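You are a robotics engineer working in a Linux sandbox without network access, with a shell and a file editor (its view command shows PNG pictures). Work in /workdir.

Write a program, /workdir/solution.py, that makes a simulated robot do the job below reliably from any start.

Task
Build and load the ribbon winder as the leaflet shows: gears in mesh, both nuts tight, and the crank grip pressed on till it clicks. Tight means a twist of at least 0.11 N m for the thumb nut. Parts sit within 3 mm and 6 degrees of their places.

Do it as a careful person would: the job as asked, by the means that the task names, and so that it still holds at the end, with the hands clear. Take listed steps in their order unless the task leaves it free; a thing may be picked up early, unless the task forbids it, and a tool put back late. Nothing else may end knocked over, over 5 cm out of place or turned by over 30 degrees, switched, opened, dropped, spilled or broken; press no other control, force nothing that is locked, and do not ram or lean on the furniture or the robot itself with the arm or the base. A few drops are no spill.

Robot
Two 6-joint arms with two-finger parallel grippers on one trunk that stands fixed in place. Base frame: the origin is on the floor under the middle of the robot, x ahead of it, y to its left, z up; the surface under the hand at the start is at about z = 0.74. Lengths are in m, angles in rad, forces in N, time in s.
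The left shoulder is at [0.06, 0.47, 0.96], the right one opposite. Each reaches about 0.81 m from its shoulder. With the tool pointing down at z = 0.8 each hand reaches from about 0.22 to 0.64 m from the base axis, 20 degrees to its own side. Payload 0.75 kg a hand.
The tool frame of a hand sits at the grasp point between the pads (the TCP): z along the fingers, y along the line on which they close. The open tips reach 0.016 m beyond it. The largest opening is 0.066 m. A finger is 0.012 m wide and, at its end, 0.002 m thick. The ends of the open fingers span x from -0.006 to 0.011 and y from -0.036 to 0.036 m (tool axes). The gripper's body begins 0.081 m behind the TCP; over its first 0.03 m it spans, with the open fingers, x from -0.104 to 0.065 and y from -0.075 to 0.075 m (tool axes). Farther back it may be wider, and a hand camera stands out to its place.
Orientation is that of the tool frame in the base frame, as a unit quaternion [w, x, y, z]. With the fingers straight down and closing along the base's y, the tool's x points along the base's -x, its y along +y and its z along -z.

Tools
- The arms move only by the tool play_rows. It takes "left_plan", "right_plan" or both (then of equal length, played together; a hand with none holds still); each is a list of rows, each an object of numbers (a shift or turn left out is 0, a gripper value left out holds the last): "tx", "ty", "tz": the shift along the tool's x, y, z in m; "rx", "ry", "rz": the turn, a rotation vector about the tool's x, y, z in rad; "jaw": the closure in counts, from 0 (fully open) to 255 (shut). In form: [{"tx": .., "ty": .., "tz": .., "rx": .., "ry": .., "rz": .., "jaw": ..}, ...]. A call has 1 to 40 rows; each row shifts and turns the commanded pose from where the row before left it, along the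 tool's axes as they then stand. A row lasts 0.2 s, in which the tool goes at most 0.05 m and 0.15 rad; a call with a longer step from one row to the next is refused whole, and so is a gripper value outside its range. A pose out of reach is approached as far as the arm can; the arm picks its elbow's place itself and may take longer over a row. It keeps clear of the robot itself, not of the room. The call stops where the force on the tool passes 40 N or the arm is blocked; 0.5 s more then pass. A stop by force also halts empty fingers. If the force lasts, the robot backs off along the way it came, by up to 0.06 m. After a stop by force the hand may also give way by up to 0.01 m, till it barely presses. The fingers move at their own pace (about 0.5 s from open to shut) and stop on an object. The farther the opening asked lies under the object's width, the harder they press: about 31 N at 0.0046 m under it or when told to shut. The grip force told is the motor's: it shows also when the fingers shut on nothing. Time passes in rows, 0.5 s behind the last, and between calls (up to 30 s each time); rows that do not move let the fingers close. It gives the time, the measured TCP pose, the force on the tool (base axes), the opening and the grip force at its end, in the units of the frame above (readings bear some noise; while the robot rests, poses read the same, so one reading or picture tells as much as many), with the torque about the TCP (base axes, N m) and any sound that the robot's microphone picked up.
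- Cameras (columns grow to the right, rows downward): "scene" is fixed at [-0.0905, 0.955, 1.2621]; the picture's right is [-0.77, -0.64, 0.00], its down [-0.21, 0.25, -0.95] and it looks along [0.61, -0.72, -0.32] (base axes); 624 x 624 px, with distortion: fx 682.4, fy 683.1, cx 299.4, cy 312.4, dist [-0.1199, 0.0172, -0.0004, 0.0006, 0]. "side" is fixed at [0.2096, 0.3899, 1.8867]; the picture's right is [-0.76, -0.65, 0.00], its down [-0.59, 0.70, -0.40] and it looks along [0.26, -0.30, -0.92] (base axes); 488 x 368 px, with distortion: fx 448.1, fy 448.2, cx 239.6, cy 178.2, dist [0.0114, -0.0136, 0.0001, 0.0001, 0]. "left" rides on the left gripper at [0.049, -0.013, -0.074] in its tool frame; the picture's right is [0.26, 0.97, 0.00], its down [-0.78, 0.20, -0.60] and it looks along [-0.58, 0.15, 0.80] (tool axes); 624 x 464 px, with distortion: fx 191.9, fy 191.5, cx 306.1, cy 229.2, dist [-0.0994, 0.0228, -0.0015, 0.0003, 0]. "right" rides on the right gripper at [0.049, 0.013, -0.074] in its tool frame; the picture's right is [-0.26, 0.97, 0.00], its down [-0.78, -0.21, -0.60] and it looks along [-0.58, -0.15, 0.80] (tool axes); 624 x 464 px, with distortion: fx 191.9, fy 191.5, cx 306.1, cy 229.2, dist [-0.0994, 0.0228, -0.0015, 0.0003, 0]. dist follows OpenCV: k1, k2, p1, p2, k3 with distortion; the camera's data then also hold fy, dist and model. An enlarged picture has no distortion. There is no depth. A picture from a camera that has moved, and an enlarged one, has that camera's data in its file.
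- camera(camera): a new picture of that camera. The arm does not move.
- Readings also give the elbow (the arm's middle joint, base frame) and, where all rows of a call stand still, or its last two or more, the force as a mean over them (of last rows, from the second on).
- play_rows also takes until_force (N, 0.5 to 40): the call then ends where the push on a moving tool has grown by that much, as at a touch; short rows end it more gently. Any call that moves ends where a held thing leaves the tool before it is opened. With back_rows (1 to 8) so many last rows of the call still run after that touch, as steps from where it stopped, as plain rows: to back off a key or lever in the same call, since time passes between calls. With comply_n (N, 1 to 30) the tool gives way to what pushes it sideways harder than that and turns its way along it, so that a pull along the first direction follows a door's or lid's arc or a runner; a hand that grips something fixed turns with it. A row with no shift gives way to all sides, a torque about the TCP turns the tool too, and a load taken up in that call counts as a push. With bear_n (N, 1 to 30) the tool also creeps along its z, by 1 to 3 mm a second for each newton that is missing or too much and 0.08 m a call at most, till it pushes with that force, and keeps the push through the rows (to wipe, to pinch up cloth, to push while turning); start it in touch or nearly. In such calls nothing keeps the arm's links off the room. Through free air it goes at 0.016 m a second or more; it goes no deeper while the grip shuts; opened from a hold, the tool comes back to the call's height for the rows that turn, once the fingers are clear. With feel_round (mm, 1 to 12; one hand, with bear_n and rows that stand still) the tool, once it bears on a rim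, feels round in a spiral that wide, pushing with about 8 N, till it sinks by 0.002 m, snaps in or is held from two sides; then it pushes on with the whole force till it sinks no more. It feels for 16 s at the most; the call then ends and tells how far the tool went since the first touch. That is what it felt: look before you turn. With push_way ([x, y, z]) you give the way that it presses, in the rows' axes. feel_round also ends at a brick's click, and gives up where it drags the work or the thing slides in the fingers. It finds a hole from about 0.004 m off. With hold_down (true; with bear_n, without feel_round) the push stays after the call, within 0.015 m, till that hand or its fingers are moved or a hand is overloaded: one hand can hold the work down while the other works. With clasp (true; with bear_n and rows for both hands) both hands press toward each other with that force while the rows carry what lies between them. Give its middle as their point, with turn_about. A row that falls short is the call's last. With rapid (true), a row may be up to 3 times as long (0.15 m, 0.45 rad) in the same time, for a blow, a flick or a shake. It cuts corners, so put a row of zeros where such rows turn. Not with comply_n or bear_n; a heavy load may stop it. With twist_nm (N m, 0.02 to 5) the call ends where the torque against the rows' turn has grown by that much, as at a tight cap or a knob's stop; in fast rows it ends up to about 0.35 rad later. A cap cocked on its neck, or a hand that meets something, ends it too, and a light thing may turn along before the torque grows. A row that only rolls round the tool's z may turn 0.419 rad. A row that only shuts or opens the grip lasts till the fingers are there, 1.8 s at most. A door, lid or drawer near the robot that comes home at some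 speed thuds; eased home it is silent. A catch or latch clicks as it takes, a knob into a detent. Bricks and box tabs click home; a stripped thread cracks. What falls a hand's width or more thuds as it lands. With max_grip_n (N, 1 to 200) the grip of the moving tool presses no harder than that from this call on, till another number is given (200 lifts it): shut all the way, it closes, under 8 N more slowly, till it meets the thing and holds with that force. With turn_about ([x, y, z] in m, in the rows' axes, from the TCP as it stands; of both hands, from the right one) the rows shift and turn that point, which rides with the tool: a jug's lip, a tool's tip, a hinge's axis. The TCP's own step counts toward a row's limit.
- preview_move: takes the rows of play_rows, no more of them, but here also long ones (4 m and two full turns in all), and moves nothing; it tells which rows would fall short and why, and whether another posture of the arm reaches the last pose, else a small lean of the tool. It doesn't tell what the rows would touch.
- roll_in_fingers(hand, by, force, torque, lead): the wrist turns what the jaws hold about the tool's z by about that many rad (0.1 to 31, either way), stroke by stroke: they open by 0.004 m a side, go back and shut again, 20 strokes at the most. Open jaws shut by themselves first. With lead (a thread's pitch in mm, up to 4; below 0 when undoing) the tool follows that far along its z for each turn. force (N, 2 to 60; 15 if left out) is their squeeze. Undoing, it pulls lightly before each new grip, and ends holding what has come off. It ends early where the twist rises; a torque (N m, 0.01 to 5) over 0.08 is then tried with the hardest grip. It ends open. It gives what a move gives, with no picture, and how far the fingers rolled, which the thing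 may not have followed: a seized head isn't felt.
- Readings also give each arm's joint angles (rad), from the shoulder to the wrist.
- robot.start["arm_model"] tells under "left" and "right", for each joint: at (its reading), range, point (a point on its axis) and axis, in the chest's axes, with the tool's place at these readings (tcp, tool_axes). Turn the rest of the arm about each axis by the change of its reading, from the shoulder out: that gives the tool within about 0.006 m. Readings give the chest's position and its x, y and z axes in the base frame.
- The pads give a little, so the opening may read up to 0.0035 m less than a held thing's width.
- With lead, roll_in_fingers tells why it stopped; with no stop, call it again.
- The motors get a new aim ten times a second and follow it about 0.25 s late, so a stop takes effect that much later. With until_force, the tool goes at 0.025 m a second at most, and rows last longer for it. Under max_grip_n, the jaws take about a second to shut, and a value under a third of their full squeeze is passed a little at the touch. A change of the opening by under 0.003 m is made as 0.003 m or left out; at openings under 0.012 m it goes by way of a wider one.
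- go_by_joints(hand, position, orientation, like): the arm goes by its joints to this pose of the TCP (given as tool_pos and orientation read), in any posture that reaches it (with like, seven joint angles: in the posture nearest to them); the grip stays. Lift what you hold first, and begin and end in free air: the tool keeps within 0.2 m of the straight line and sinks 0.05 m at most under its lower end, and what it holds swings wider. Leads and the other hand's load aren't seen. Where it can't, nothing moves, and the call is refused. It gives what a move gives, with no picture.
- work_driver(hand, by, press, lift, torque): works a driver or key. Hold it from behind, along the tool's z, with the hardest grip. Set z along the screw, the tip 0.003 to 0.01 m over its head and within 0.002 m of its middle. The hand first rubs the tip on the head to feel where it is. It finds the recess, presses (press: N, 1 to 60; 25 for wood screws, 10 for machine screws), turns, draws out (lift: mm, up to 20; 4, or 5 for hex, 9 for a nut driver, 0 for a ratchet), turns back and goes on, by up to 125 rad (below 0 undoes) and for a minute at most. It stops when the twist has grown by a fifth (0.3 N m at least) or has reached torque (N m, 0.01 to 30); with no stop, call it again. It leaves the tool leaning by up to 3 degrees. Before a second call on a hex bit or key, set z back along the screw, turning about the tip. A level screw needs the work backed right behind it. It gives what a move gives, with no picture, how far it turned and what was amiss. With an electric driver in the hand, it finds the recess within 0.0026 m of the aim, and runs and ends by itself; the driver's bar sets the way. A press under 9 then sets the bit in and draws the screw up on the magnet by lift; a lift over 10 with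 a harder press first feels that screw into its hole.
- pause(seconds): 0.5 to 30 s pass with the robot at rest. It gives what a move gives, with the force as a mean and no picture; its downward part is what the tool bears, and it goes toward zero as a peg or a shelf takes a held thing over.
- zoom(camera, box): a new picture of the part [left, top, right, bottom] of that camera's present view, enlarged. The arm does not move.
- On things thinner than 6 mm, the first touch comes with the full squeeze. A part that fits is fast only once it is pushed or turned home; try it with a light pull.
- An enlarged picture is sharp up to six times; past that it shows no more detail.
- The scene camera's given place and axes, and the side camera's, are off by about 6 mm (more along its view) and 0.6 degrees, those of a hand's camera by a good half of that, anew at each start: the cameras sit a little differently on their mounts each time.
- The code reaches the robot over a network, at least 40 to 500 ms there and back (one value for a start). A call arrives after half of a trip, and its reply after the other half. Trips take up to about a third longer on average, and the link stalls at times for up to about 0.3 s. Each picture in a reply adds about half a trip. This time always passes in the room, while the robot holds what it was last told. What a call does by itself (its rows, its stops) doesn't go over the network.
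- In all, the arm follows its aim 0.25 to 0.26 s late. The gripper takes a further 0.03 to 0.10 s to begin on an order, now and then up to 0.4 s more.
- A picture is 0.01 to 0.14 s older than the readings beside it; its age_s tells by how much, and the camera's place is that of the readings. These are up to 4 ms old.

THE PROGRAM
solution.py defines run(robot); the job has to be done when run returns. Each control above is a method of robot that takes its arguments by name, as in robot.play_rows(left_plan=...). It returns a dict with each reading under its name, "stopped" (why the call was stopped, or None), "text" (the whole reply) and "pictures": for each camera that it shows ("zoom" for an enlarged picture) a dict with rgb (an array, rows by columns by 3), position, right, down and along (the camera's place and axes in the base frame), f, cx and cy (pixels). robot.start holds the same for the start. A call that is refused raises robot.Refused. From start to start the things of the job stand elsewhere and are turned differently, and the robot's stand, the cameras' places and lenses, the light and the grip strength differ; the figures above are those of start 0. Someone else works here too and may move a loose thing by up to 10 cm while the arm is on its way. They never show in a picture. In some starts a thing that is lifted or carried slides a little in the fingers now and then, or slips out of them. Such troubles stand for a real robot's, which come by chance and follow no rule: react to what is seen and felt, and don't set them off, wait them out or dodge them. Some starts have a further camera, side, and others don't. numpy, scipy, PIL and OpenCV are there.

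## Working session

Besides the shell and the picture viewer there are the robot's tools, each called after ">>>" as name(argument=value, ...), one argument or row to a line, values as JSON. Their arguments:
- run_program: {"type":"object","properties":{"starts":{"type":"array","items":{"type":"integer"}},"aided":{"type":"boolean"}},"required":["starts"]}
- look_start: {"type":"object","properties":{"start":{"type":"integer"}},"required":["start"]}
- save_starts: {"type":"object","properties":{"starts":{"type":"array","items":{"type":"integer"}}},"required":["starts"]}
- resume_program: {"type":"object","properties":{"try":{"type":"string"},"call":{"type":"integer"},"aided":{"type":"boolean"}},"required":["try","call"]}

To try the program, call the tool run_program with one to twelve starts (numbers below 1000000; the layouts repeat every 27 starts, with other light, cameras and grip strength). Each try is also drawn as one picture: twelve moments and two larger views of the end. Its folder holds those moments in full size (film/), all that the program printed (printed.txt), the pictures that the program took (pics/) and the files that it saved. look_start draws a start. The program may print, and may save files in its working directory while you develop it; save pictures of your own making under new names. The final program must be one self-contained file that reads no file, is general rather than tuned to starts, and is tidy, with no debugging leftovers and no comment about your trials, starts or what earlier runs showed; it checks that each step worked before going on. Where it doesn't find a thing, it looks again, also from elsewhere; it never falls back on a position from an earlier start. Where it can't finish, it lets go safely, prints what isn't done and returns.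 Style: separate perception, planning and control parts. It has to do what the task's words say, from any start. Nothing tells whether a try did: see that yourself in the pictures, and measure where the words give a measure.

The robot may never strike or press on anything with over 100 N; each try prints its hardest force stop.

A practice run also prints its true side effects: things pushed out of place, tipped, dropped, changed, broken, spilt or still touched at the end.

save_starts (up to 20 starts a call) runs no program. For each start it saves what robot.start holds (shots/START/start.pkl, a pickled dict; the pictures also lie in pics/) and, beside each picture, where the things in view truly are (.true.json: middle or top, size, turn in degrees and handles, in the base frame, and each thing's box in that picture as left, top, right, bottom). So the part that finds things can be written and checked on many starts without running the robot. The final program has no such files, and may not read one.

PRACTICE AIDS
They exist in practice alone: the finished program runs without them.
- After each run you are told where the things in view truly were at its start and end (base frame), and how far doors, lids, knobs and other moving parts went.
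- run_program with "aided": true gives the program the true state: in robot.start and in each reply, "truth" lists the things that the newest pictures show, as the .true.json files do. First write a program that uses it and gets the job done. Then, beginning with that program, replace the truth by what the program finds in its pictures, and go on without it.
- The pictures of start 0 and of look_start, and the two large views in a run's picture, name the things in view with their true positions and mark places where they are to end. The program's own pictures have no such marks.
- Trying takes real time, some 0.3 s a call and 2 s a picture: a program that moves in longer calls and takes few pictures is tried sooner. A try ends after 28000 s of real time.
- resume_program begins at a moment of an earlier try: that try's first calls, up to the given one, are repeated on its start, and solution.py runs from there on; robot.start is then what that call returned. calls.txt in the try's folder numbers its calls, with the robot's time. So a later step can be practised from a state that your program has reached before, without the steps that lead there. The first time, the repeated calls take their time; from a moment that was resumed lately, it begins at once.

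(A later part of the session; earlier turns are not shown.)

```bash
cd /workdir && cat src/60_control.py
```

```text
# ======================================================================================
# Control
# ======================================================================================

ROW_SHIFT, ROW_TURN = 0.048, 0.145
LEAD_LIMIT = np.array([0.2, 0.2, 0.2, 0.07, 0.07, 0.04])
JOINT_STIFFNESS = np.array([140, 250, 220, 200, 400, 200])
JOINT_DRAG = np.array([0.003, 0.02, 0.005, 0.004, 0.005, 0.005])


class Link:
    """The robot, with its newest readings."""

    def __init__(self, robot):
        self.robot, self.reply = robot, robot.start
        self.heard = ""

    def call(self, name, **arguments):
        try:
            reply = getattr(self.robot, name)(**arguments)
        except self.robot.Refused as refusal:
            raise Trouble(f"{name} was refused: {refusal}") from None
        if "time_s" in reply:
            self.reply = reply
            self.heard += str(reply.get("heard", ""))
        return reply


class Arm:
    """Moves one arm to true poses.

    Each joint trails its command by a sag and, against its motion, by a drag. Both are added to the
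    command, and both are learnt from where the joint comes to rest.
    """

    def __init__(self, link, side):
        self.link, self.side = link, side
        self.model = ArmModel(side, link.reply)
        self.lens = link.reply["pictures"][side]
        self.command, self.synced = self.model.read_pose(link.reply), False
        self.lag = np.c_[np.zeros(6), JOINT_DRAG]
        self.doubt = np.array([np.diag([drag, 0.3 * drag]) ** 2 for drag in JOINT_DRAG])

    @property
    def pose(self):
        return self.model.true_pose(self.link.reply)

    @property
    def joints(self):
        return self.model.inverse(self.model.read_pose(self.link.reply)) + self.model.offsets

    @property
    def gap(self):
        return self.link.reply[self.side + "_finger_gap"]

    @property
    def force(self):
        return np.array(self.link.reply[self.side + "_wrist_force"])

    @property
    def twist(self):
        """The torque against a roll in the tightening sense."""
        return -np.array(self.link.reply[self.side + "_ft_torque"]) @ self.pose[:3, 2]

    def send(self, rows, **options):
        """Plays the rows; gives the reason if they were stopped."""
        for first in range(0, len(rows), 40):
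            reply = self.link.call("play_rows", **{self.side + "_plan": rows[first:first + 40]}, **options)
            stopped = reply["stopped"] or ("the pose was out of reach" if "out of reach" in reply["text"] else None)
            if stopped:
                self.resync()
                return stopped
        return None

    def play(self, commands):
        """Sends commanded poses as rows; gives the reason if they were stopped."""
        rows = []
        for target in commands:
            start, whole = self.command, twist_between(self.command, target)
            count = int(max(norm(whole[:3]) / ROW_TURN, norm(whole[3:]) / ROW_SHIFT)) + 1
            for share in np.arange(1, count + 1) / count:
                pose = between(start, target, share)
                step = inv(self.command) @ pose
                values = np.r_[step[:3, 3], rotvec(step[:3, :3])].tolist()
                rows.append(dict(zip(("tx", "ty", "tz", "rx", "ry", "rz"), values)))
                self.command = pose
        return self.send(rows)

    def resync(self):
        """Takes up the command anew after the robot has changed it by itself.

        Till the first time, the sag also stands for the unknown command that the arm began with.
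        """
        self.lag[:, 0] *= self.synced
        self.command, self.synced = self.model.read_pose(self.link.reply), True
        self.doubt[:, 0, 0] += JOINT_DRAG ** 2

    def at_rest(self, q):
        """The command that holds the joints at these true angles."""
        return q - self.model.offsets + self.lag[:, 0]

    def follow(self, path, free=True):
        """Follows true joint angles. In free air the arm learns from where it ends."""
        start = self.joints
        steps = np.diff(np.vstack([start, *path]), axis=0)
        way, commands = np.zeros(6), []
        for q, step in zip(path, steps):
            way = np.where(abs(step) > 5e-5, np.sign(step), way)
            commands.append(self.at_rest(q) + self.lag[:, 1] * way)
        commands += [commands[-1], commands[-1] - self.lag[:, 1] * way]
        stopped = self.play([self.model.forward(q) for q in commands])
        if stopped:
            raise Trouble(f"the {self.side} arm stopped: {stopped}")
        if free:
            self.learn(start, path[-1], way)

    def learn(self, start, aim, way):
        """Updates each joint's sag and drag from how far it missed its aim."""
        travel = norm(aim[:3] - start[:3]) + 0.3 * norm(aim[3:] - start[3:])
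        for joint, (miss, moved) in enumerate(zip(aim - self.joints, self.joints - start)):
            drag, doubt = JOINT_DRAG[joint], self.doubt[joint]
            doubt += np.diag([0.05 + travel, 0.02 + 0.2 * travel]) ** 2 * drag ** 2 / 4
            if abs(moved) > 0.001 or abs(miss) > 0.001:
                row = np.array([1, way[joint]])
                gain = doubt @ row / (row @ doubt @ row + 0.002 ** 2)
                self.lag[joint] += gain * miss
                self.lag[joint, 1] = np.clip(self.lag[joint, 1], 0.3 * drag, 2 * drag)
                doubt -= np.outer(gain, row @ doubt)

    def line(self, pose, step=0.015, free=True):
        """Goes straight to the pose, so far in each row."""
        self.follow(straight_path(self.model, self.pose, pose, step), free)

    def swing(self, pose):
        self.follow(swing_path(self.model, self.pose, pose))

    def settle(self, pose, point=PINCH, within=0.7 * MM, tries=4):
        """Corrects till the point of the tool stands where the pose has it, most closely sideways."""
        for _ in range(tries):
            miss = apply(pose, point) - apply(self.pose, point)
            if norm(miss * [1, 1, 0.3]) < within:
                return
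            self.line(pose, 0.005)

    def lower(self, pose, give):
        """Goes down to the pose, aiming up to so much deeper where it lags; gives how far above it it ends."""
        extra = 0
        while True:
            self.line(raised(pose, -extra), 0.004, free=False)
            left = (apply(self.pose, PINCH) - apply(pose, PINCH))[2]
            if left < 0.8 * MM or extra >= give:
                return left
            extra = min(give, extra + max(left, 2 * MM))

    def haul(self, way):
        """Pulls what the fingers hold along the poses, aiming further ahead the more the tool lags."""
        legs = itertools.pairwise([self.pose, *way])
        poses = [between(start, end, share) for start, end in legs for share in np.linspace(0, 1, 20)]
        places, lead = np.array([pose[:2, 3] for pose in poses]), np.zeros(6)
        lengths = np.r_[0, np.cumsum(norm(np.diff(places, axis=0)))]
        for _ in range(40):
            done = lengths[norm(places - self.pose[:2, 3]).argmin()]
            if done > lengths[-1] - 0.005:
                break
            aim = poses[np.searchsorted(lengths, min(done + 0.02, lengths[-1]))]
            command = twisted(self.model.forward(self.at_rest(joints_toward(self.model, aim))), lead)
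            stopped = self.play([between(self.command, command, share) for share in (0.25, 0.5, 0.75, 1)])
            lead = np.clip(lead + 0.5 * twist_between(self.pose, aim), -LEAD_LIMIT, LEAD_LIMIT)
            if stopped or self.gap < 2 * MM:
                break
        self.line(self.pose, free=False)

    def feel(self):
        """Bears lightly on a rim and feels round for the hole."""
        if not self.send([{}] * 2, bear_n=1.5, feel_round=5, push_way=(-UP @ self.pose[:3, :3]).tolist()):
            self.resync()

    def wiggle(self, pose, point, turn):
        """Aims at the pose while circling round it and turning to and fro about an upright line through the point."""
        q = joints_toward(self.model, pose)
        aim = self.model.forward(self.at_rest(q) + self.lag[:, 1] * np.sign(q - self.joints))
        self.play([shift(*3.5 * MM * way) @ swivelled(aim, point, turn * way[1]) for way in circle(12)] + [aim])
        self.line(pose, free=False)

    def bear(self, pose, force, sway=0.0):
        """Pushes straight down from the pose with about that force, spirals out by the sway and back, and stays."""
        q = joints_toward(self.model, pose)
        effort = -force * self.model.screws(q, apply(pose, PINCH))[5]
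        level = self.at_rest(q)
        bearing_down = level + effort / JOINT_STIFFNESS + self.lag[:, 1] * np.tanh(effort) * (0, 1, 0, 0, 0, 0)
        rise = [self.model.forward(level + (bearing_down - level) * share) for share in (0.4, 0.7, 1)]
        spiral = np.tile(circle(8), (3, 1)) * sway * np.sin(np.linspace(0.3, np.pi, 24))[:, None]
        stopped = self.play(rise + [shift(*way) @ rise[-1] for way in spiral if sway])
        note("press", force, twist_between(pose, self.pose), self.force, self.link.heard)
        if stopped:
            raise Trouble(f"the {self.side} arm stopped: {stopped}")

    def roll(self, angle, step=0.41, **options):
        """Rolls the tool about its own axis; gives the reason if it was stopped."""
        count = int(abs(angle) / step) + 1
        self.command = self.command @ frame(rz(angle))
        return self.send([{"rz": float(angle / count)}] * count, **options)

    def jaws(self, gap, squeeze=FULL_SQUEEZE):
        """Opens the fingers to the gap; at zero they shut on what is between them."""
        self.send([{"jaw": round(255 * (1 - float(np.clip(gap / FULL_GAP, 0, 1))))}], max_grip_n=squeeze)

    def look(self):
        return View(self.link.call("camera", camera=self.side)["pictures"][self.side], self.model, self.link.reply)

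    def zoom(self, box):
        reply = self.link.call("zoom", camera=self.side, box=[int(side) for side in box])
        return View(reply["pictures"]["zoom"], self.model, self.link.reply)

    def zoom_on(self, points):
        """An enlarged picture that takes in all the points."""
        whole = View(self.lens, self.model, self.link.reply)
        pixels = np.clip(whole.project(points), 0, whole.size)
        half = np.clip(np.ptp(pixels, axis=0) / whole.size, 1 / 6, 1).max() * whole.size / 2
        middle = np.clip((pixels.min(0) + pixels.max(0)) / 2, half, whole.size - half)
        return self.zoom(np.r_[middle - half, middle + half])
```

```bash
cd /workdir && cat src/70_job.py | head -420
```

```text
# ======================================================================================
# The job
# ======================================================================================

# Place, inward turn and tilt of the left hand for each picture of its half of the table; the right mirrors it.
SURVEY = [((0.42, 0.33, 0.98), 0, 25), ((0.52, 0.38, 0.95), 0, 25), ((0.50, 0.38, 0.96), 85, 10),
          ((0.50, 0.17, 0.96), -60, 5), ((0.45, 0.10, 0.95), 10, 25), ((0.36, 0.12, 0.96), 55, 10)]
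FINGER_BOX = (180, 140, 440, 333)
STROKE = 2.6                # the wrist's roll either way when it runs a nut down
THREAD_START = 5 * MM       # a nut's height over its seat when it meets the thread
FIRM = 0.21                 # N m with the wrist's friction: the twist aimed at for a nut
TIGHT = 0.145               # the twist that will do, if reached twice, where the fingers slip sooner
HOVER = 0.1                 # the height at which a part is brought over the base
TEETH = 8 * MM              # a gear's height over its seat when its teeth are clear of the others
ATTEMPTS = 8


@dataclass
class Load:
    """A part in a hand's fingers."""
    arm: Arm
    part: Part
    width: float
    held: np.ndarray       # the part's pose in the tool's frame

    @property
    def pose(self):
        return self.arm.pose @ self.held


class Job:
    """Takes the leaflet's steps in order, and checks each."""

    def __init__(self, robot):
        self.link = Link(robot)
        self.arms = {side: Arm(self.link, side) for side in SIDES}
        self.models = [arm.model for arm in self.arms.values()]
        self.scene = self.load = None
        self.to_do = [part.name for part in make_kit()]

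    # ---- getting about ----

    def travel(self, arm, pose):
        """Takes the hand, with what it holds, over the things on the table to the pose."""
        part, points = None, np.zeros((0, 3))
        if self.load and self.load.arm is arm:
            part, points = self.load.part, apply(self.load.held, self.load.part.shape.skin[::3])
        arm.follow(plan_travel(arm.model, Room(self.scene.relief([part])), arm.pose, pose, arm.gap, points))

    def park(self, arm):
        rest = hand_pose((0.3, SIDES[arm.side] * 0.45, 1.0), 0)
        if norm(rest[:3, 3] - arm.pose[:3, 3]) > 0.03:
            if self.scene:
                self.travel(arm, rest)
            else:
                arm.swing(rest)

    def use(self, side):
        """The arm of that side, once the other is out of its way."""
        self.park(next(arm for arm in self.arms.values() if arm.side != side))
        return self.arms[side]

    # ---- looking ----

    def tour(self, arm):
        """Pictures of the arm's half of the table."""
        views, sign = [], SIDES[arm.side]
        for (x, y, z), yaw, tilt in SURVEY:
            arm.swing(hand_pose((x, sign * y, z), -sign * yaw * DEG, tilt * DEG))
            views.append(arm.look())
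        return views

    def look_at_fingers(self, arm):
        """Finds the camera's mount from the open fingers against the bare table; gives the picture."""
        for y in (0.2, 0.32, 0.1):
            arm.model.errors[:] = 0
            arm.swing(hand_pose((0.27, SIDES[arm.side] * y, 0.9), 0, -0.2))
            view = arm.zoom(FINGER_BOX)
            if calibrate_mount(view):
                return view
        raise Trouble(f"the {arm.side} camera does not see its fingers")

    def survey(self):
        """Calibrates the arms and finds the things on the table."""
        finger_views, views = [], []
        for side in SIDES:
            arm = self.use(side)
            finger_views.append(self.look_at_fingers(arm))
            own = self.tour(arm)
            balance_white(arm.model, own)
            views += own
        *boards, plate = calibrate_arms(self.models, finger_views, views)
        self.scene = read_scene(views, boards, plate)

    def search(self, part):
        """Looks for a part that is not where it was, first round there and then all over the table."""
        views = []
        near = sorted(SIDES, key=lambda side: norm(self.arms[side].pose[:3, 3] - self.scene.base[:3, 3]))
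        for side in near:
            arm = self.use(side)
            arm.line(raised(arm.pose, max(0, self.scene.table + 0.16 - apply(arm.pose, PINCH)[2])))
            views += [arm.look()] + self.tour(arm)
            part.pose = find_part(views, self.scene, part)
            if part.pose is not None:
                return
        raise Trouble(f"the {part.name} is nowhere to be seen")

    def inspect(self, part, side, pose):
        """Looks closely at a part from the pose; False if it had to be searched for."""
        arm = self.use(side)
        arm.jaws(FULL_GAP)
        self.travel(arm, pose)
        view = arm.zoom_on(part.centre + (part.radius + 0.012) * BALL)
        if part.shape is GRIP:
            self.scene.boards = fit_boards(view, self.scene, part)
        found = examine([view], self.scene, part)
        if found is None:
            part.give_up_place()
            self.search(part)
            return False
        part.pose = found
        return True

    def measure_base(self):
        """Measures the base from above, and looks further round if it isn't there."""
        side, pose = plan_look(self.scene, self.models, self.scene.base[:3, 3] + 0.09 * UP)
        arm = self.use(side)
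        self.travel(arm, pose)
        views = [arm.look()]
        pose, share = find_base(views, self.scene)
        if share < 0.5:
            pose, share = find_base(views + self.tour(arm), self.scene)
        note("base", round(share, 2), pose)
        if share < 0.4:
            raise Trouble("the base is nowhere to be seen")
        self.scene.move_base(pose)

    def track_base(self, arm, view):
        """Updates the base's pose from a picture, with a wider one if it isn't where it was."""
        pose, share = fit_base([view], self.scene, self.scene.base)
        if share < 0.5:
            pose, share = max((pose, share), find_base([view, arm.look()], self.scene), key=lambda fit: fit[1])
        note("base", round(share, 2), pose, twist_between(self.scene.base, pose))
        if share < 0.3:
            raise Trouble("the base is not where it was")
        self.scene.move_base(pose)

    # ---- handling ----

    def take(self, part, planner):
        """Picks the part up by the planner's move, after a close look; gives the move."""
        seen_from = None
        for _ in range(6):
            if part.pose is None:
                self.search(part)
            move = planner()
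            if move is None and seen_from is not None:
                part.give_up_place()
                raise Trouble(f"the {part.name} lies where no hand can take it")
            if move is None:
                side, pose = plan_look(self.scene, self.models, part.centre)
            else:
                side, pose = move.take.model.side, raised(move.take.pose, 0.03)
            if seen_from is not None and seen_from[0] == side and norm((pose - seen_from[1])[:3, 3]) < 0.03:
                self.pinch(self.use(side), part, move.take)
                return move
            seen_from = (side, pose) if self.inspect(part, side, pose) else None
        raise Trouble(f"the {part.name} could not be made out")

    def pinch(self, arm, part, take):
        """Goes down on the part, grips it and lifts it."""
        arm.jaws(take.opening)
        top = apply(part.pose, part.shape.skin)[:, 2].max()
        over = raised(take.pose, max(top - apply(take.pose, PINCH)[2] + 0.004, 0.008))
        self.travel(arm, over)
        arm.settle(over, within=MM)
        arm.line(raised(take.pose, 2 * MM), 0.004)
        arm.settle(take.pose, within=MM, tries=2)
        note("take", part.name, twist_between(arm.pose, take.pose), take.width, take.opening, take.pose)
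        if arm.lower(take.pose, 0.004) > 0.009:
            raise Trouble(f"the fingers did not get down to the {part.name}")
        arm.jaws(0, part.squeeze)
        note("gap", arm.gap)
        if not -0.007 < arm.gap - take.width < 0.004:
            raise Trouble(f"the {part.name} was missed")
        held = inv(arm.pose) @ take.swung
        held[1, 3] -= apply(held, apply(take.grasp, PINCH) * UP)[1]
        self.load, part.mounted = Load(arm, part, take.width, held), False
        arm.line(raised(arm.pose, 0.02), 0.008)

    def let_go(self):
        load, self.load = self.load, None
        load.part.pose = load.pose
        load.arm.jaws(load.width + OPENING)
        load.arm.line(raised(load.arm.pose, 0.03), 0.008)

    def sight(self, around=()):
        """Measures how the part sits in the fingers, in a picture that takes in some other points too."""
        load = self.load
        view = load.arm.zoom_on(np.vstack([apply(load.pose, load.part.shape.skin[::7] * 1.1), *around]))
        load.held, share = fit_held(view, load.part, load.held)
        note("held", load.part.name, round(share, 2), load.pose)
        if share < 0.25:
            raise Trouble(f"the {load.part.name} is not seen in the fingers")
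        load.part.pose = load.pose
        return view

    def set_down(self, put, goal, keep_out=nowhere):
        """Carries the load to a free place and lets it go there."""
        load = self.load
        arm, part = load.arm, load.part
        for _ in range(3):
            self.travel(arm, raised(put, 0.02))
            self.sight()
            planned, put = put, aligned(put, load.held, goal)
            if norm(twist_between(planned, put)[:3]) < 5 * DEG:
                break
            tiers = staging_tiers(self.scene, self.models, part, keep_out)
            put, goal = plan_put(self.scene, arm.model, part, load.held, load.width, tiers)
        arm.line(raised(put, 0.004), 0.006)
        arm.settle(raised(put, 0.004), within=MM)
        arm.lower(raised(put, -0.001), 0.004)
        self.let_go()
        if lean_of(part.pose) < (part.rights_from + 5) * DEG:
            part.pose = frame(rz(yaw_of(part.pose)), part.pose[:3, 3])
        part.pose = self.scene.ground().resting(part.shape, part.pose)

    def clear_away(self, part, keep_out):
        """Moves a part out of the area that keep_out tells."""
        move = self.take(part, lambda: plan_staging(self.scene, self.models, part, keep_out))
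        self.set_down(move.put, move.goal, keep_out)

    def bring_base(self):
        """Pulls the base to where the hands reach its posts, after clearing its way."""
        begun = any(part.mounted for part in self.scene.parts)
        for tows in range(5):
            if base_in_reach(self.models, self.scene.base, 0.028 if begun or tows > 2 else 0.012):
                return
            way = plan_drag(self.scene, self.models)

            def swept(points, margin):
                return np.any([plate_covers(pose, points, margin) for pose in way], 0)

            for part in self.scene.parts:
                if part.pose is not None and not part.mounted and swept(part.centre, part.radius + 0.015):
                    self.clear_away(part, swept)
            self.tow(way)
        raise Trouble("the base could not be brought within reach")

    def tow(self, way):
        """Pulls the base along the way by a bare post, and measures where it has got to."""
        side, grasp = plan_towing_grasp(self.scene, self.models)
        arm = self.use(side)
        arm.jaws(0.024)
        self.travel(arm, raised(grasp, 0.05))
        before = self.scene.base
        self.track_base(arm, arm.look())
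        pose = self.scene.base
        if norm((pose - before)[:3, 3]) > 0.01:
            return
        grasp = shift(*(pose - before)[:3, 3]) @ grasp
        arm.line(raised(grasp, 0.04), 0.008)
        arm.line(grasp, 0.008)
        arm.settle(grasp, within=MM)
        arm.jaws(0)
        note("gap", arm.gap)
        start, post = arm.pose, self.scene.tow_post()
        arm.haul([towing_pose(arm.model, start, apply(pose, post), apply(step, post)) for step in way])
        towed = arm.pose @ inv(start) @ pose
        self.scene.move_base(frame(rz(yaw_of(towed)), (*towed[:2, 3], pose[2, 3])))
        arm.jaws(0.024)
        arm.line(raised(arm.pose, 0.07), 0.01)
        self.measure_base()

    # ---- putting parts on their posts ----

    def fetch(self, part):
        """Brings the part over its post, by way of handier places if need be."""
        for _ in range(6):
            move = self.take(part, lambda: plan_fetch(self.scene, self.models, part))
            if not move.staging:
                break
            self.set_down(move.put, move.goal)
        else:
            raise Trouble(f"the {part.name} cannot be brought to its post")
        load = self.load
        self.travel(load.arm, raised(move.put, HOVER - part.post[2] * MM))
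        self.sight()
        self.track_base(load.arm, load.arm.look())
        put, _ = plan_put(self.scene, load.arm.model, part, load.held, load.width, [[(self.scene.seat(part), 0)]])
        self.travel(load.arm, raised(put, part.hover))

    def height(self):
        """How high the load is over its seat."""
        return (inv(self.scene.seat(self.load.part)) @ self.load.pose)[2, 3]

    def aim(self):
        """Brings the load just over its post, as one picture shows both; gives the tool's pose at the seat."""
        arm, part = self.load.arm, self.load.part
        top = raised(self.scene.seat(part), part.rise)[:3, 3]
        self.track_base(arm, self.sight([top + 0.03 * BALL, top - 0.03 * UP + 0.04 * BALL]))
        seat, held = self.scene.seat(part), self.load.held
        if part.shape is NUT:
            if lean_of(held) < 172 * DEG or norm(held[:2, 3]) > 0.004:
                raise Trouble(f"the {part.name} sits askew in the fingers")
            held = frame(ry(np.pi), held[:3, 3])
        seated = aligned(arm.pose, held, seat)
        if part.shape is GRIP:
            arm.settle(raised(seated, part.hover), held[:3, 3], MM)
        arm.line(raised(seated, part.rise + 0.003), 0.004)
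        arm.settle(raised(seated, part.rise + 0.003), held[:3, 3], 0.6 * MM)
        note("offer", (inv(seat) @ self.load.pose)[:3, 3] - part.rise * UP)
        return seated

    def back_off(self):
        """Lifts the load clear of its post."""
        arm = self.load.arm
        arm.line(raised(arm.pose, 0.003), 0.003, free=False)
        arm.line(raised(arm.pose, self.load.part.hover - self.height()), 0.004)

    def enter(self):
        """Starts the load on its post; gives the tool's pose at the seat."""
        arm, rise = self.load.arm, self.load.part.rise
        for _ in range(4):
            seated = self.aim()
            for depth in (0.003, 0.007):
                arm.line(raised(seated, rise - depth), 0.003, free=False)
            note("entry", (self.height() - rise) / MM, arm.force)
            if self.height() > rise - 0.004:
                arm.feel()
                note("felt", (self.height() - rise) / MM, arm.force)
            if -0.004 < self.height() < rise - 0.004:
                return seated
            self.back_off()
        raise Trouble(f"the {self.load.part.name} does not go onto its post")

    def slide_home(self, seated):
        """Lowers the load along its post. Where it hangs it is wiggled; where teeth stand on teeth it is turned."""
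        arm, part, stalls = self.load.arm, self.load.part, 0
        post, geared = self.scene.seat(part)[:3, 3], part.shape in (SMALL_GEAR, SPINDLE)
        while self.height() > 1.5 * MM and stalls < 3 + geared:
            before = self.height()
            if geared and stalls > 1 and before < TEETH:
                for turn in (0, 0.14):
                    seated = swivelled(seated, post, turn)
                    arm.line(raised(seated, TEETH), 0.004, free=False)
            goal = raised(seated, max(before - 0.009, -0.002) - 0.002 * min(stalls, 2))
            if stalls:
                arm.wiggle(goal, post, 0.1 * min(stalls, 2))
            else:
                arm.line(goal, 0.004, free=False)
            stalls = stalls + 1 if self.height() > before - 2 * MM else 0
            note("slide", (inv(self.scene.seat(self.load.part)) @ self.load.pose)[:3, 3], arm.force)

    def slip_on(self, part):
        """Fits a part that only slides onto its post."""
        if not self.scene.is_seated(part):
            self.fetch(part)
            self.slide_home(self.enter())
            arm = self.load.arm
            self.let_go()
            self.check_seat(arm, part)

    def look_at_post(self, arm, part, enough):
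        """Finds whether enough of the part's edges show on its post, and how high it is."""
        seat = self.scene.seat(part)
        part.mounted = False
        view = arm.zoom_on(np.vstack([apply(seat, part.middle) + (part.radius + 0.02) * BALL,
                                      (*seat[:2, 3], self.scene.table) + 0.04 * BALL]))
        self.track_base(arm, view)
        pose, share = fit_on_post(view, self.scene, part)
        note("check", part.name, round(share, 2), pose, inv(self.scene.seat(part)) @ pose)
        part.pose, part.mounted = (pose, True) if share > enough else (None, False)

    def check_seat(self, arm, part):
        self.look_at_post(arm, part, 0.27)
        if not self.scene.is_seated(part):
            raise Trouble(f"the {part.name} does not sit in its place")
        seat = self.scene.seat(part)
        part.pose = seat @ frame(rz(yaw_of(inv(seat) @ part.pose)))

    # ---- the nuts ----

    def start_nut(self):
        """Sets the nut on its stud and turns it till it bears a light pull."""
        arm, rise = self.load.arm, self.load.part.rise
        for _ in range(5):
            arm.roll(-STROKE - arm.joints[5])
            seated = self.aim()
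            arm.line(raised(seated, rise - 0.002), 0.003, free=False)
            for sway in (3.5 * MM, 4.5 * MM):
                arm.bear(raised(seated, THREAD_START - MM), 3, sway)
                note("entry", (self.height() - rise) / MM, arm.force)
                if self.height() < rise - 4.5 * MM:
                    break
            arm.roll(STROKE - arm.joints[5])
            rest = arm.pose
            arm.line(raised(rest, 0.007), 0.003, free=False)
            note("pull", twist_between(rest, arm.pose), arm.force)
            lift = (arm.pose - rest)[2, 3]
            if lift < 3.5 * MM:
                arm.line(raised(arm.pose, -lift), 0.003, free=False)
                return
            self.back_off()
        raise Trouble(f"the {self.load.part.name} does not take the thread")

    def regrip(self, arm, part, roll):
        """Opens the fingers, winds the wrist back to the roll, finds the nut and takes it anew."""
        width, height = np.array(part.pinch) * MM
        arm.jaws(width + OPENING)
        arm.roll(roll - arm.joints[5])
        pose, share = fit_nut(arm.zoom_on(part.centre + 0.028 * BALL), self.scene, part)
        note("examine", part.name, round(share, 2), pose, (pose - part.pose)[:3, 3])
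        if share < 0.35:
            part.pose, part.mounted = None, False
            raise Trouble(f"the {part.name} is not seen on its stud")
        self.scene.move_base(shift(*(pose - part.pose)[:2, 3], 0) @ self.scene.base)
        part.pose = frame(part.pose[:3, :3], pose[:3, 3])
        grasp = frame(turn_onto(arm.pose[:3, 2], -UP) @ arm.pose[:3, :3], pose[:3, 3] + (height - 2 * MM + TIP) * UP)
```

```bash
cd /workdir && sed -n 420,580p src/70_job.py
```

```text
        grasp = frame(turn_onto(arm.pose[:3, 2], -UP) @ arm.pose[:3, :3], pose[:3, 3] + (height - 2 * MM + TIP) * UP)
        if (arm.pose - grasp)[2, 3] > 5 * MM:
            arm.settle(raised(grasp, 0.014), TIP * UP, MM)
        arm.settle(grasp, TIP * UP, 0.9 * MM)
        note("offer", apply(arm.pose, TIP * UP) - pose[:3, 3])
        arm.jaws(0)
        if abs(arm.gap - width) > 0.003:
            raise Trouble(f"the fingers lost the {part.name}")

    def screw_on(self, part):
        """Starts a nut on its stud, runs it down stroke by stroke and tightens it."""
        if part.mounted:
            arm = self.use("right")
            arm.jaws(part.pinch[0] * MM + OPENING)
            self.travel(arm, hand_pose(part.centre + 0.015 * UP, bearing(part.centre - arm.model.shoulder)))
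        else:
            self.fetch(part)
            self.start_nut()
            arm, self.load = self.load.arm, None
            part.pose, part.mounted = raised(self.scene.seat(part), THREAD_START), True
        twists = []
        for _ in range(16):
            self.regrip(arm, part, -STROKE)
            stopped = arm.roll(STROKE - arm.joints[5], twist_nm=0.12)
            note("stroke", arm.joints[5], arm.twist, arm.force, apply(inv(self.scene.seat(part)) @ arm.pose, TIP * UP), arm.gap)
            if stopped:
                twists.append(self.wrench(arm, part))
                if twists[-1] > FIRM or sum(twist > TIGHT for twist in twists) > 1:
                    break
        else:
            raise Trouble(f"the {part.name} does not get tight")
        arm.jaws(part.pinch[0] * MM + OPENING)
        arm.line(raised(arm.pose, 0.03), 0.008)
        self.check_seat(arm, part)

    def wrench(self, arm, part):
        """Twists the nut slowly with the full grip; gives the greatest twist that it bore."""
        self.regrip(arm, part, -0.1)
        twists, most = [], 0
        for _ in range(22):
            arm.roll(0.02, 0.015)
            twists.append(arm.twist)
            most = max(most, sum(twists[-3:]) / 3)
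            if most > FIRM:
                break
        note("wrench", most, _)
        return most

    # ---- the crank grip ----

    def measure_pin(self):
        """Finds how the large gear is turned, from two sides."""
        gear, arm, views = self.scene.parts[0], self.use("right"), []
        arm.jaws(FULL_GAP)
        for turn in (-0.9, 0.9):
            self.travel(arm, hand_pose(gear.centre + 0.045 * UP, bearing(gear.centre - arm.model.shoulder) + turn))
            views.append(arm.zoom_on(gear.centre + 0.045 * BALL))
            self.track_base(arm, views[-1])
        gear.pose = fit_pin(views, self.scene, gear)
        note("check", gear.name, gear.pose)

    def press_on(self, part):
        """Sets the grip on the crank's pin and presses ever harder till it clicks."""
        if not part.mounted:
            self.measure_pin()
        self.fetch(part)
        arm, self.link.heard = self.load.arm, ""
        seated = self.enter()
        arm.line(raised(seated, MM), 0.003, free=False)
        for force, sway in ((4, 0), (7, 3), (9, 3.5), (11, 3.5), (13, 4)):
            touching = raised(seated, (arm.pose - seated)[2, 3])
            arm.bear(touching, force, sway * MM)
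            arm.bear(touching, 0)
            if "snap" in self.link.heard or "click" in self.link.heard:
                self.let_go()
                part.mounted = True
                return
        raise Trouble(f"the {part.name} does not click")

    # ---- the whole ----

    def put_aside(self):
        """Sets the load down on a free place."""
        arm, part = self.load.arm, self.load.part
        arm.line(raised(arm.pose, 0.003), 0.003, free=False)
        self.sight()
        tiers = staging_tiers(self.scene, self.models, part, nowhere)
        self.set_down(*plan_put(self.scene, arm.model, part, self.load.held, self.load.width, tiers))

    def free_hands(self):
        """Leaves both hands empty and clear of the work, whatever went before."""
        for arm in self.arms.values():
            if self.load and self.load.arm is arm:
                if arm.gap > 0.4 * self.load.width:
                    try:
                        self.put_aside()
                    except MISHAPS as trouble:
                        print(f"{trouble}; letting go where it is")
                if self.load:
                    self.load.part.pose, self.load = None, None
            clear = self.scene.table + 0.12 - apply(arm.pose, PINCH)[2] if self.scene else 0
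            if clear > 0:
                arm.jaws(arm.gap + OPENING)
                arm.line(raised(arm.pose, clear), 0.008, free=False)

    def recover(self, part):
        """Frees the hands, measures the base and, if the part is lost, looks whether it is on its post."""
        self.free_hands()
        self.measure_base()
        if part.pose is None:
            side, pose = plan_look(self.scene, self.models, raised(self.scene.seat(part), part.rise)[:3, 3])
            arm = self.use(side)
            arm.jaws(FULL_GAP)
            self.travel(arm, raised(pose, 2 * part.middle[2] - 0.015))
            self.look_at_post(arm, part, 0.38)

    def mount(self, part):
        """Puts a part in its place, starting afresh after each mishap."""
        method = {NUT: self.screw_on, GRIP: self.press_on}.get(part.shape, self.slip_on)
        for attempt in range(ATTEMPTS):
            try:
                if attempt:
                    self.recover(part)
                self.bring_base()
                return method(part)
            except MISHAPS as trouble:
                note("trouble", str(trouble))
                print(f"{part.name}, attempt {attempt + 1}: {trouble}")
        raise Trouble(f"the {part.name} could not be fitted")

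    def build(self):
        try:
            self.survey()
        except MISHAPS as trouble:
            print(f"{trouble}; looking again")
            self.survey()
        for part in self.scene.parts:
            self.mount(part)
            self.to_do.remove(part.name)

    def finish(self):
        self.free_hands()
        for arm in self.arms.values():
            self.park(arm)


def run(robot):
    job = Job(robot)
    for step in (job.build, job.finish):
        try:
            step()
        except MISHAPS as trouble:
            print(f"Stopped: {trouble}.")
    print(f"Not done: {', '.join(job.to_do)}." if job.to_do else "The winder is built and loaded.")
```

```bash
cd /workdir && cat src/40_fit.py
```

```text
# ======================================================================================
# Perception: poses of things
# ======================================================================================

def spread_of(turn=0.0, lean=0.0, side=0.0, height=0.0):
    """How far a pose may be off, in degrees and millimetres, as a twist in base axes."""
    return np.maximum([lean * DEG, lean * DEG, turn * DEG, side * MM, side * MM, height * MM], 1e-7)


def pixels_per_metre(view, pose):
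    return view.focal[0] / norm(pose[:3, 3] - view.eye)


def refine(views, shape, guess, spread, reaches, others=(), regions=None):
    """Fits a pose to the edges in the views, looking so many millimetres round the model each time."""
    pose = guess
    for reach in reaches:
        matrix = np.diag(spread ** -2.0)
        vector = matrix @ twist_between(pose, guess)
        for view, region in zip(views, regions or itertools.repeat(None)):
            pixels = max(1.5, reach * MM * pixels_per_metre(view, pose))
            matches = match_edges(view, shape, pose, pixels, others, region)
            own_matrix, own_vector = matches.normal_equations(max(0.6, pixels / 3))
            matrix, vector = matrix + own_matrix / 3, vector + own_vector / 3
        pose = twisted(pose, np.linalg.solve(matrix, vector))
    return pose


def edge_count(views, shape, pose, others=()):
    """How many of the model's edge points lie on edges, and how many should."""
    found = shown = 0
    for view in views:
        pixels = max(0.6, 0.25 * MM * pixels_per_metre(view, pose))
        matches = match_edges(view, shape, pose, 3 * pixels, others)
        found, shown = found + matches.support(pixels), shown + len(matches.misses)
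    return found, shown


def slide(views, shape, pose, radius, others=(), step=MM):
    """The pose moved over the table to where the most edges agree with it, and that agreement."""
    offsets = ground_grid(0, step, ((-radius, radius + step / 2),) * 2).reshape(-1, 3)
    merit = np.zeros(len(offsets))
    for view in views:
        points, _, normals = shown_edges(view, shape, pose, others)
        if len(points):
            pixels = view.project(points + offsets[:, None])
            across = sum(view.sample(pixels, gradient) * normal[:, None]
                         for gradient, normal in zip(view.gradients, normals.T))
            merit += (np.minimum(norm(across) / 3, 1) - 0.35).sum(1)
    return shift(*offsets[merit.argmax()]) @ pose, merit.max()


def colour_spots(views, scene, part, count):
    """The likeliest places of a part's colour that no known thing accounts for, each with its strength.

    Beyond the boards only places amid bare ground count, so that the leaflet's drawings do not.
    """
    step, (radius, height) = 0.003, np.array(part.blob) * MM
    grid = ground_grid(0, step, SEARCH_AREA)
    grid[..., 2] = scene.ground().under(grid) + height
    total, wood, weights = np.zeros((3,) + grid.shape[:2], np.float32)
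    for view in views:
        pixels, distance = view.project(grid), norm(grid - view.eye)
        weight = view.clear(pixels, distance) * view.sample(pixels, view.uncovered(scene.bodies([part])))
        weight = weight * (view.eye[2] - grid[..., 2]).clip(0) ** 2 / distance ** 4
        total += weight * view.sample(pixels, view.paint(part.colour))
        wood += weight * view.sample(pixels, view.paint("wood"))
        weights += weight
    seen = np.float32(weights > 0.5)
    mean = seen * total / (weights + 1e-9)
    inner, outer = (disc(size, step).astype(np.float32) for size in (radius, 0.006))
    around = cv2.filter2D(mean, -1, outer) / (cv2.filter2D(seen, -1, outer) + 1e-3)
    around[cv2.filter2D(seen, -1, outer) < 3] = np.nan
    ring = np.rint(circle(12)[:, :2] * (radius + 0.012) / step).astype(int)
    level = np.sort(np.nan_to_num([np.roll(around, cell, (0, 1)) for cell in ring], nan=-9), 0)[-4]
    cover = cv2.filter2D(seen, -1, inner)
    strength = (cv2.filter2D(mean, -1, inner) - level * cover) / inner.sum()
    strength *= (level > -9) & (cover > 0.5 * inner.sum())
    bare = np.maximum(wood / (weights + 1e-9), grid[..., 2] > scene.table + height + 0.012)
    amid_bare = np.mean([np.roll(bare, cell, (0, 1)) for cell in np.vstack([ring, ring * 3 // 2])], 0) > 0.75
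    strength *= scene.holds(grid) | scene.holds(grid, 0.22) & amid_bare
    for place in part.missed_at:
        strength[norm(grid[..., :2] - place[:2]) < radius + 0.01] *= 0.6
    spots = []
    for _ in range(count):
        best = np.unravel_index(strength.argmax(), strength.shape)
        spots.append((grid[best], strength[best]))
        strength[norm(grid[..., :2] - grid[best][:2]) < 1.5 * radius + 0.005] = 0
    return spots


def nearest_views(views, point, count):
    shown = [view for view in views if view.sees(point[None])[0]]
    return sorted(shown, key=lambda view: norm(point - view.eye) / view.focal[0])[:count]


def attitudes(leans, spacing):
    """Turns of a part that lean its axis by each of the angles to all sides; all in degrees."""
    return [rz(yaw) @ ry(lean * DEG) for lean in leans
            for yaw in np.linspace(0, 2 * np.pi, max(1, round(360 * np.sin(lean * DEG) / spacing)), endpoint=False)]


def turned_to_pin(views, gear, others=()):
    """The large gear's pose, turned about its axis till the pin's edges agree with those on the gear's smooth face."""
    merits = []
    turns = [gear @ frame(rz(angle)) for angle in np.arange(0, 360, 2) * DEG]
    for pose in turns:
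        merits.append(0)
        for view in views:
            points, pixels, normals = shown_edges(view, PIN, pose @ shift(PIN_X * MM, 0, 0), [(HUB, gear), *others])
            local, eye = apply(inv(gear), points), apply(inv(gear), view.eye)
            behind = norm((local + (local - eye) * (local[:, 2:] - 8 * MM) / (eye[2] - local[:, 2:]))[:, :2])
            on_face = behind < 25.5 * MM
            if on_face.any():
                across = sum(view.sample(pixels[on_face], gradient) * normal[:, None]
                             for gradient, normal in zip(view.gradients, normals[on_face].T))
                merits[-1] += (np.minimum(norm(across) / 1.5, 1) - 0.45).sum()
    return turns[np.argmax(merits)]


class Patch:
    """The largest reddish patch that a view shows within a radius of a point, the other parts left out."""

    def __init__(self, view, scene, part, point, radius):
        self.view, self.scene, self.rays = view, scene, np.zeros((0, 3))
        others = [body for body in scene.bodies([part]) if body[0] is not BASE]
        self.tolerance = max(0.25 * MM, 0.6 / pixels_per_metre(view, shift(*point)))
        pixels = np.dstack(np.meshgrid(*(np.arange(0.0, size) for size in view.size)))
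        free = np.float32(view.uncovered(others) * view.clear(pixels, 1))
        labels = np.float32(cv2.connectedComponents(np.uint8(view.paint("reddish") * free > 0.5))[1])
        ball = point + radius * np.vstack([BALL * share for share in np.linspace(0, 1, 9)])
        near = np.int32(view.sample(view.project(ball), labels, cv2.INTER_NEAREST))
        if near.any():
            patch = np.uint8(labels == np.bincount(near[near > 0]).argmax())
            border = max(cv2.findContours(patch, cv2.RETR_EXTERNAL, cv2.CHAIN_APPROX_NONE)[0], key=len)[:, 0]
            self.room = cv2.fillPoly(1 - free, [border], 1)
            outward = unit((np.roll(border, -2, 0) - np.roll(border, 2, 0)) @ [[0, 1], [-1, 0]])
            edge = (border + outward * view.focal[0] / 900)[view.sample(border + 3 * outward, free) > 0.9]
            if len(edge) > 10:
                self.rays = view.rays(edge[::len(edge) // 70 + 1]) @ view.pose[:3, :3].T
        self.cut_off = abs(scene.over_slabs(view.eye, self.rays)) < 2.5 * MM

    def misses(self, shape, pose):
        """How far the patch's outline lies from the shape's, in tolerances. The shape may go on behind a slab."""
        misses = shape.passing(apply(inv(pose), self.view.eye), self.rays @ pose[:3, :3]) / self.tolerance
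        return np.where(self.cut_off, misses.clip(0), misses)

    def agreement(self, shape, pose):
        """From 0 to 1, how well the shape fills the patch and stays inside it."""
        skin = apply(pose, shape.skin)
        shown = self.view.sample(self.view.project(skin), self.room)
        inside = np.maximum(shown, self.scene.behind_slabs(skin, self.view.eye)).mean()
        return np.exp(-0.5 * self.misses(shape, pose) ** 2).mean() * inside


def fit_silhouette(view, scene, part, centre, radius):
    """The resting pose in which a turned part's silhouette is its patch of colour, and how well they agree."""
    ground, shape, centred = scene.relief([part]), part.shape, shift(*-part.middle)
    patch = Patch(view, scene, part, centre, radius)
    if not len(patch.rays):
        return shift(*centre), 0
    skin = shape.skin[::5]
    halves = skin[:, 2] < part.middle[2], skin[:, 2] >= part.middle[2]

    def errors(twist, start, weights):
        pose = twisted(start, twist) @ centred
        points = apply(pose, skin)
        first, second = ((points[half, 2] - ground.under(points[half])).min() / MM for half in halves)
        unpropped = (first - second) * (abs(pose[2, 2]) < 0.85)
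        return np.r_[patch.misses(shape, pose), np.repeat([min(first, second), unpropped], weights)]

    def solved(start):
        twist = np.zeros(6)
        for loss, scale, weights in (("soft_l1", 3, 2), ("cauchy", 1.5, (4, 20))):
            twist = optimize.least_squares(errors, twist, args=(start, weights), loss=loss, f_scale=scale,
                                           x_scale=spread_of(1, 1, 0.4, 0.4), max_nfev=12).x
        return twisted(start, twist)

    def merit(middle):
        return patch.agreement(shape, middle @ centred)

    sight, flip = patch.rays.mean(0), frame(ry(np.pi))
    middles = [view.eye + sight * (scene.table + height * MM - view.eye[2]) / sight[2] for height in (7, 14, 21, 28)]
    starts = [frame(turn, middle) for turn in attitudes((0, 65, 89, 115), 30) for middle in middles]
    starts = sorted(starts, key=lambda start: np.minimum(abs(errors(np.zeros(6), start, 1)), 12).sum())[:3]
    best = max((solved(start @ turn) for start in starts for turn in (np.eye(4), flip)), key=merit)
    best = max(best, solved(best @ flip), key=merit)
    return best @ centred, merit(best)


def colour_fill(view, part, pose, paint):
    """From 0 to 1, how much of the part's colour the view has where the part would be."""
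    points = apply(pose, part.shape.skin[::3])
    shown = view.sees(points)
    if part.colour in ("white", "black") or not shown.any():
        return 1.0
    return view.sample(view.project(points[shown]), paint).mean()


def fit_edges(views, scene, part, centre, radius, turns, loose=False):
    """The best resting pose of the part near the centre, and the share of its edges that are seen.

    A loose fit lets the part lean freely, also on other things.
    """
    ground, shape = (scene.relief([part]), Thinned(part.shape)) if loose else (scene.ground(), part.shape)
    others = [body for body in scene.bodies([part]) if norm(body[1][:3, 3] - centre) < 0.2]
    guesses = [ground.resting(part.shape, frame(turn, centre - turn @ part.middle)) for turn in turns]
    if loose:
        sight = (centre - views[0].eye) / (centre - views[0].eye)[2] - UP
        guesses = [shift(*sight * (apply(guess, part.middle) - centre)[2]) @ guess for guess in guesses]
    slid = sorted((slide(views, shape, guess, radius, others, max(MM, radius / 6)) for guess in guesses),
                  key=lambda result: -result[1])
    fits, paint = [], views[0].paint(part.colour)
    for pose, _ in slid[:12]:
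        if loose:
            for spread, reach in ((spread_of(15, 15, 8, 8), 4), (spread_of(5, 5, 4, 4), 2)):
                pose = refine(views, shape, pose, spread, np.geomspace(reach, 0.45, 7), others)
        else:
            pose = refine(views, shape, ground.resting(part.shape, pose), spread_of(10, 0.3, 4, 1),
                          np.geomspace(2.5, 0.45, 6), others)
        found, shown = edge_count(views, shape, pose, others)
        if loose:
            found *= ramp(colour_fill(views[0], part, pose, paint), 0.1, 0.55)
        fits.append((found - 0.35 * shown, found / (shown + 10), pose))
    _, share, pose = max(fits, key=lambda fit: fit[0])
    return turned_to_pin(views, pose, others) if part.shape is LARGE_GEAR else pose, share


def fit_part(views, scene, part, centre, radius, enough):
    """The part's pose near the centre and how well it fits; leaning poses are tried if flat ones fit poorly."""
    if part.shape is GRIP:
        pose, share = fit_silhouette(views[0], scene, part, centre, radius + 0.005)
        if lean_of(pose) < 20 * DEG and share > 0:
            return fit_edges(views, scene, part, apply(pose, part.middle), 4 * MM, [np.eye(3)])
        return pose, share
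    pose, share = fit_edges(views, scene, part, centre, radius, attitudes([0, 180] if part.shape is NUT else [0], 1))
    upright, flipped = (0, 25, 50, 70, 90), (110, 130, 155, 180)
    groups = {NUT: [upright, flipped], CORE: [upright], ROLL: [upright]}.get(part.shape, [upright + flipped])
    for leans in groups if share < enough else ():
        fits, middle = [], centre
        for _ in range(2):
            fits.append(fit_edges(views, scene, part, middle, 1.3 * radius, attitudes(leans, 28), loose=True))
            middle = apply(fits[-1][0], part.middle)
        other, better = max(fits, key=lambda fit: fit[1])
        if better > share + 0.06:
            pose, share = other, better
    return pose, share


def find_part(views, scene, part):
    """Searches the views for a part; gives its rough pose, or None."""
    best = (0.55, None)
    for enough in (0, 0.55):
        for spot, strength in colour_spots(views, scene, part, 4 if enough == 0 else 2):
            near = nearest_views(views, spot, 3)
            if near and strength > 0.04:
                pose, share = fit_part(near, scene, part, spot, 0.008, enough)
                best = max(best, (min(strength, 0.35) + share, pose), key=lambda found: found[0])
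                if share > 0.55:
                    return best[1]
        if best[1] is not None:
            break
    return best[1]


def read_scene(views, boards, plate):
    """The scene with the base turned the right way and with each part that the views show."""
    turned = (plate @ frame(rz(yaw)) for yaw in (0, np.pi))
    scene = Scene(boards, max(turned, key=lambda pose: edge_count(views, BASE, pose)[0]))
    for part in sorted(scene.parts, key=lambda part: -part.blob[0]):
        part.pose = find_part(views, scene, part)
    return scene


def examine(views, scene, part):
    """The part's exact pose from close pictures of its supposed place; None if it isn't there."""
    if part.mounted:
        pose, share = fit_on_post(views[0], scene, part)
        return pose if share > 0.35 else None
    pose, share = fit_part(views, scene, part, part.centre, 0.009, 0.6)
    note("examine", part.name, round(share, 2), pose)
    return pose if share > 0.42 else None


def fit_boards(view, scene, part):
    """The boards' poses, made to agree with what a close picture of a part shows of their rims."""
    return [refine([view], BOARD, board, spread_of(1, 0, 2, 0), np.geomspace(5, 0.6, 5), scene.bodies([part]),
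                   [surface_regions(view)[BOARD]]) for board in scene.boards]


def fit_held(view, part, held):
    """The pose of a held part in the tool's frame, and the share of its edges that are seen."""
    shape = squashed_core(view.gap, held[1]) if part.shape is CORE else part.shape

    def fitted(guess, reach):
        spread = spread_of(1, 1.5 * reach, reach, 0.7 * reach)
        pose = refine([view], shape, view.tool @ guess, spread, np.geomspace(reach, 0.4, 7))
        found, shown = edge_count([view], shape, pose)
        return inv(view.tool) @ pose, found / (shown + 10)

    first = fitted(held, 1.5)
    if first[1] > 0.55:
        return first
    down, pivot = -UP @ view.tool[:3, :3], shift(*PINCH)
    slid = [shift(*(down * drop * MM)) @ pivot @ frame(ry(turn * DEG)) @ inv(pivot) @ held
            for drop in (-3, 0, 3, 6, 10, 14) for turn in (0, -12, 12, -25, 25)]
    best = max((fitted(guess, 3) for guess in slid), key=lambda fit: fit[1])
    return best if best[1] > first[1] + 0.05 else first


def fit_on_post(view, scene, part):
    """The pose of a part that is somewhere on its post, and the share of its edges that are seen."""
    seat, others = scene.seat(part), [body for body in scene.bodies([part]) if body[0] is not BASE]
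    guesses = [slide([view], part.shape, raised(seat, height), 0.4 * MM, others, 0.4 * MM)
               for height in np.arange(-2 * MM, part.rise + 2 * MM, MM)]
    pose = refine([view], part.shape, max(guesses, key=lambda guess: guess[1])[0], spread_of(0, 1, 0.1, 2),
                  np.geomspace(1.2, 0.4, 5), others)
    found, shown = edge_count([view], part.shape, pose, others)
    found *= colour_fill(view, part, pose, view.paint(part.colour)) > 0.04
    return turned_to_pin([view], pose) if part.shape is LARGE_GEAR else pose, found / (shown + 10)


def fit_nut(view, scene, nut):
    """The pose of a nut on its stud, which may have been pushed aside, and the share of its edges that are seen."""
    others, fits = [body for body in scene.bodies([nut]) if body[0] is not BASE], []
    for height in (-3 * MM, 0, 3 * MM):
        guess, _ = slide([view], NUT, raised(nut.pose, height), 0.012, others)
        pose = refine([view], NUT, guess, spread_of(0, 0.5, 3, 3), np.geomspace(2, 0.4, 7), others)
        found, shown = edge_count([view], NUT, pose, others)
        fits.append((pose, found / (shown + 10)))
    return max(fits, key=lambda fit: fit[1])


def fit_pin(views, scene, gear):
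    """The pose of the mounted large gear, turned exactly as its pin shows."""
    others = [body for body in scene.bodies([gear]) if body[0] is not BASE]
    return turned_to_pin(views, gear.pose, others)


def fit_base(views, scene, guess):
    """The base's pose near a guess, and the share of its edges that are seen."""
    shape, others = BASE, []
    for part in scene.parts:
        if part.mounted and part.shape in (LARGE_GEAR, SMALL_GEAR, SPINDLE, FLANGE):
            shape = shape.joined(part.shape, inv(scene.base) @ part.pose)
        elif part.pose is not None and norm(part.centre - guess[:3, 3]) < 0.3:
            others.append((part.shape, guess @ inv(scene.base) @ part.pose if part.mounted else part.pose))
    fits = []
    for start in (guess, slide(views, shape, guess, 0.008, others)[0]):
        pose = refine(views, shape, start, spread_of(1.5, 0.3, 2.5, 1.5), np.geomspace(2.5, 0.4, 8), others)
        found, shown = edge_count(views, shape, pose, others)
        fits.append((pose, found / (shown + 10)))
    return max(fits, key=lambda fit: fit[1])


def find_base(views, scene):
    """Like fit_base, for a base that may have been moved or turned a good way."""
    regions = [surface_regions(view) for view in views]
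    level = frame(rz(yaw_of(scene.base)), (*scene.base[:2, 3], scene.table))
    guesses = [level @ frame(rz(turn * DEG)) for turn in (0, -20, 20)]
    anywhere = guess_slab(views, regions, PLATE, PLATE_SIZE, np.arange(0, 180, 6) * DEG)
    anywhere[2, 3] = scene.table
    fits = []
    for guess in guesses + [anywhere, anywhere @ frame(rz(np.pi))]:
        guess = refine(views, PLATE, guess, spread_of(20, 0, 30, 0), np.geomspace(25, 1.5, 9),
                       regions=[region[PLATE] for region in regions])
        fits.append(fit_base(views, scene, guess))
    return max(fits, key=lambda fit: fit[1])
```

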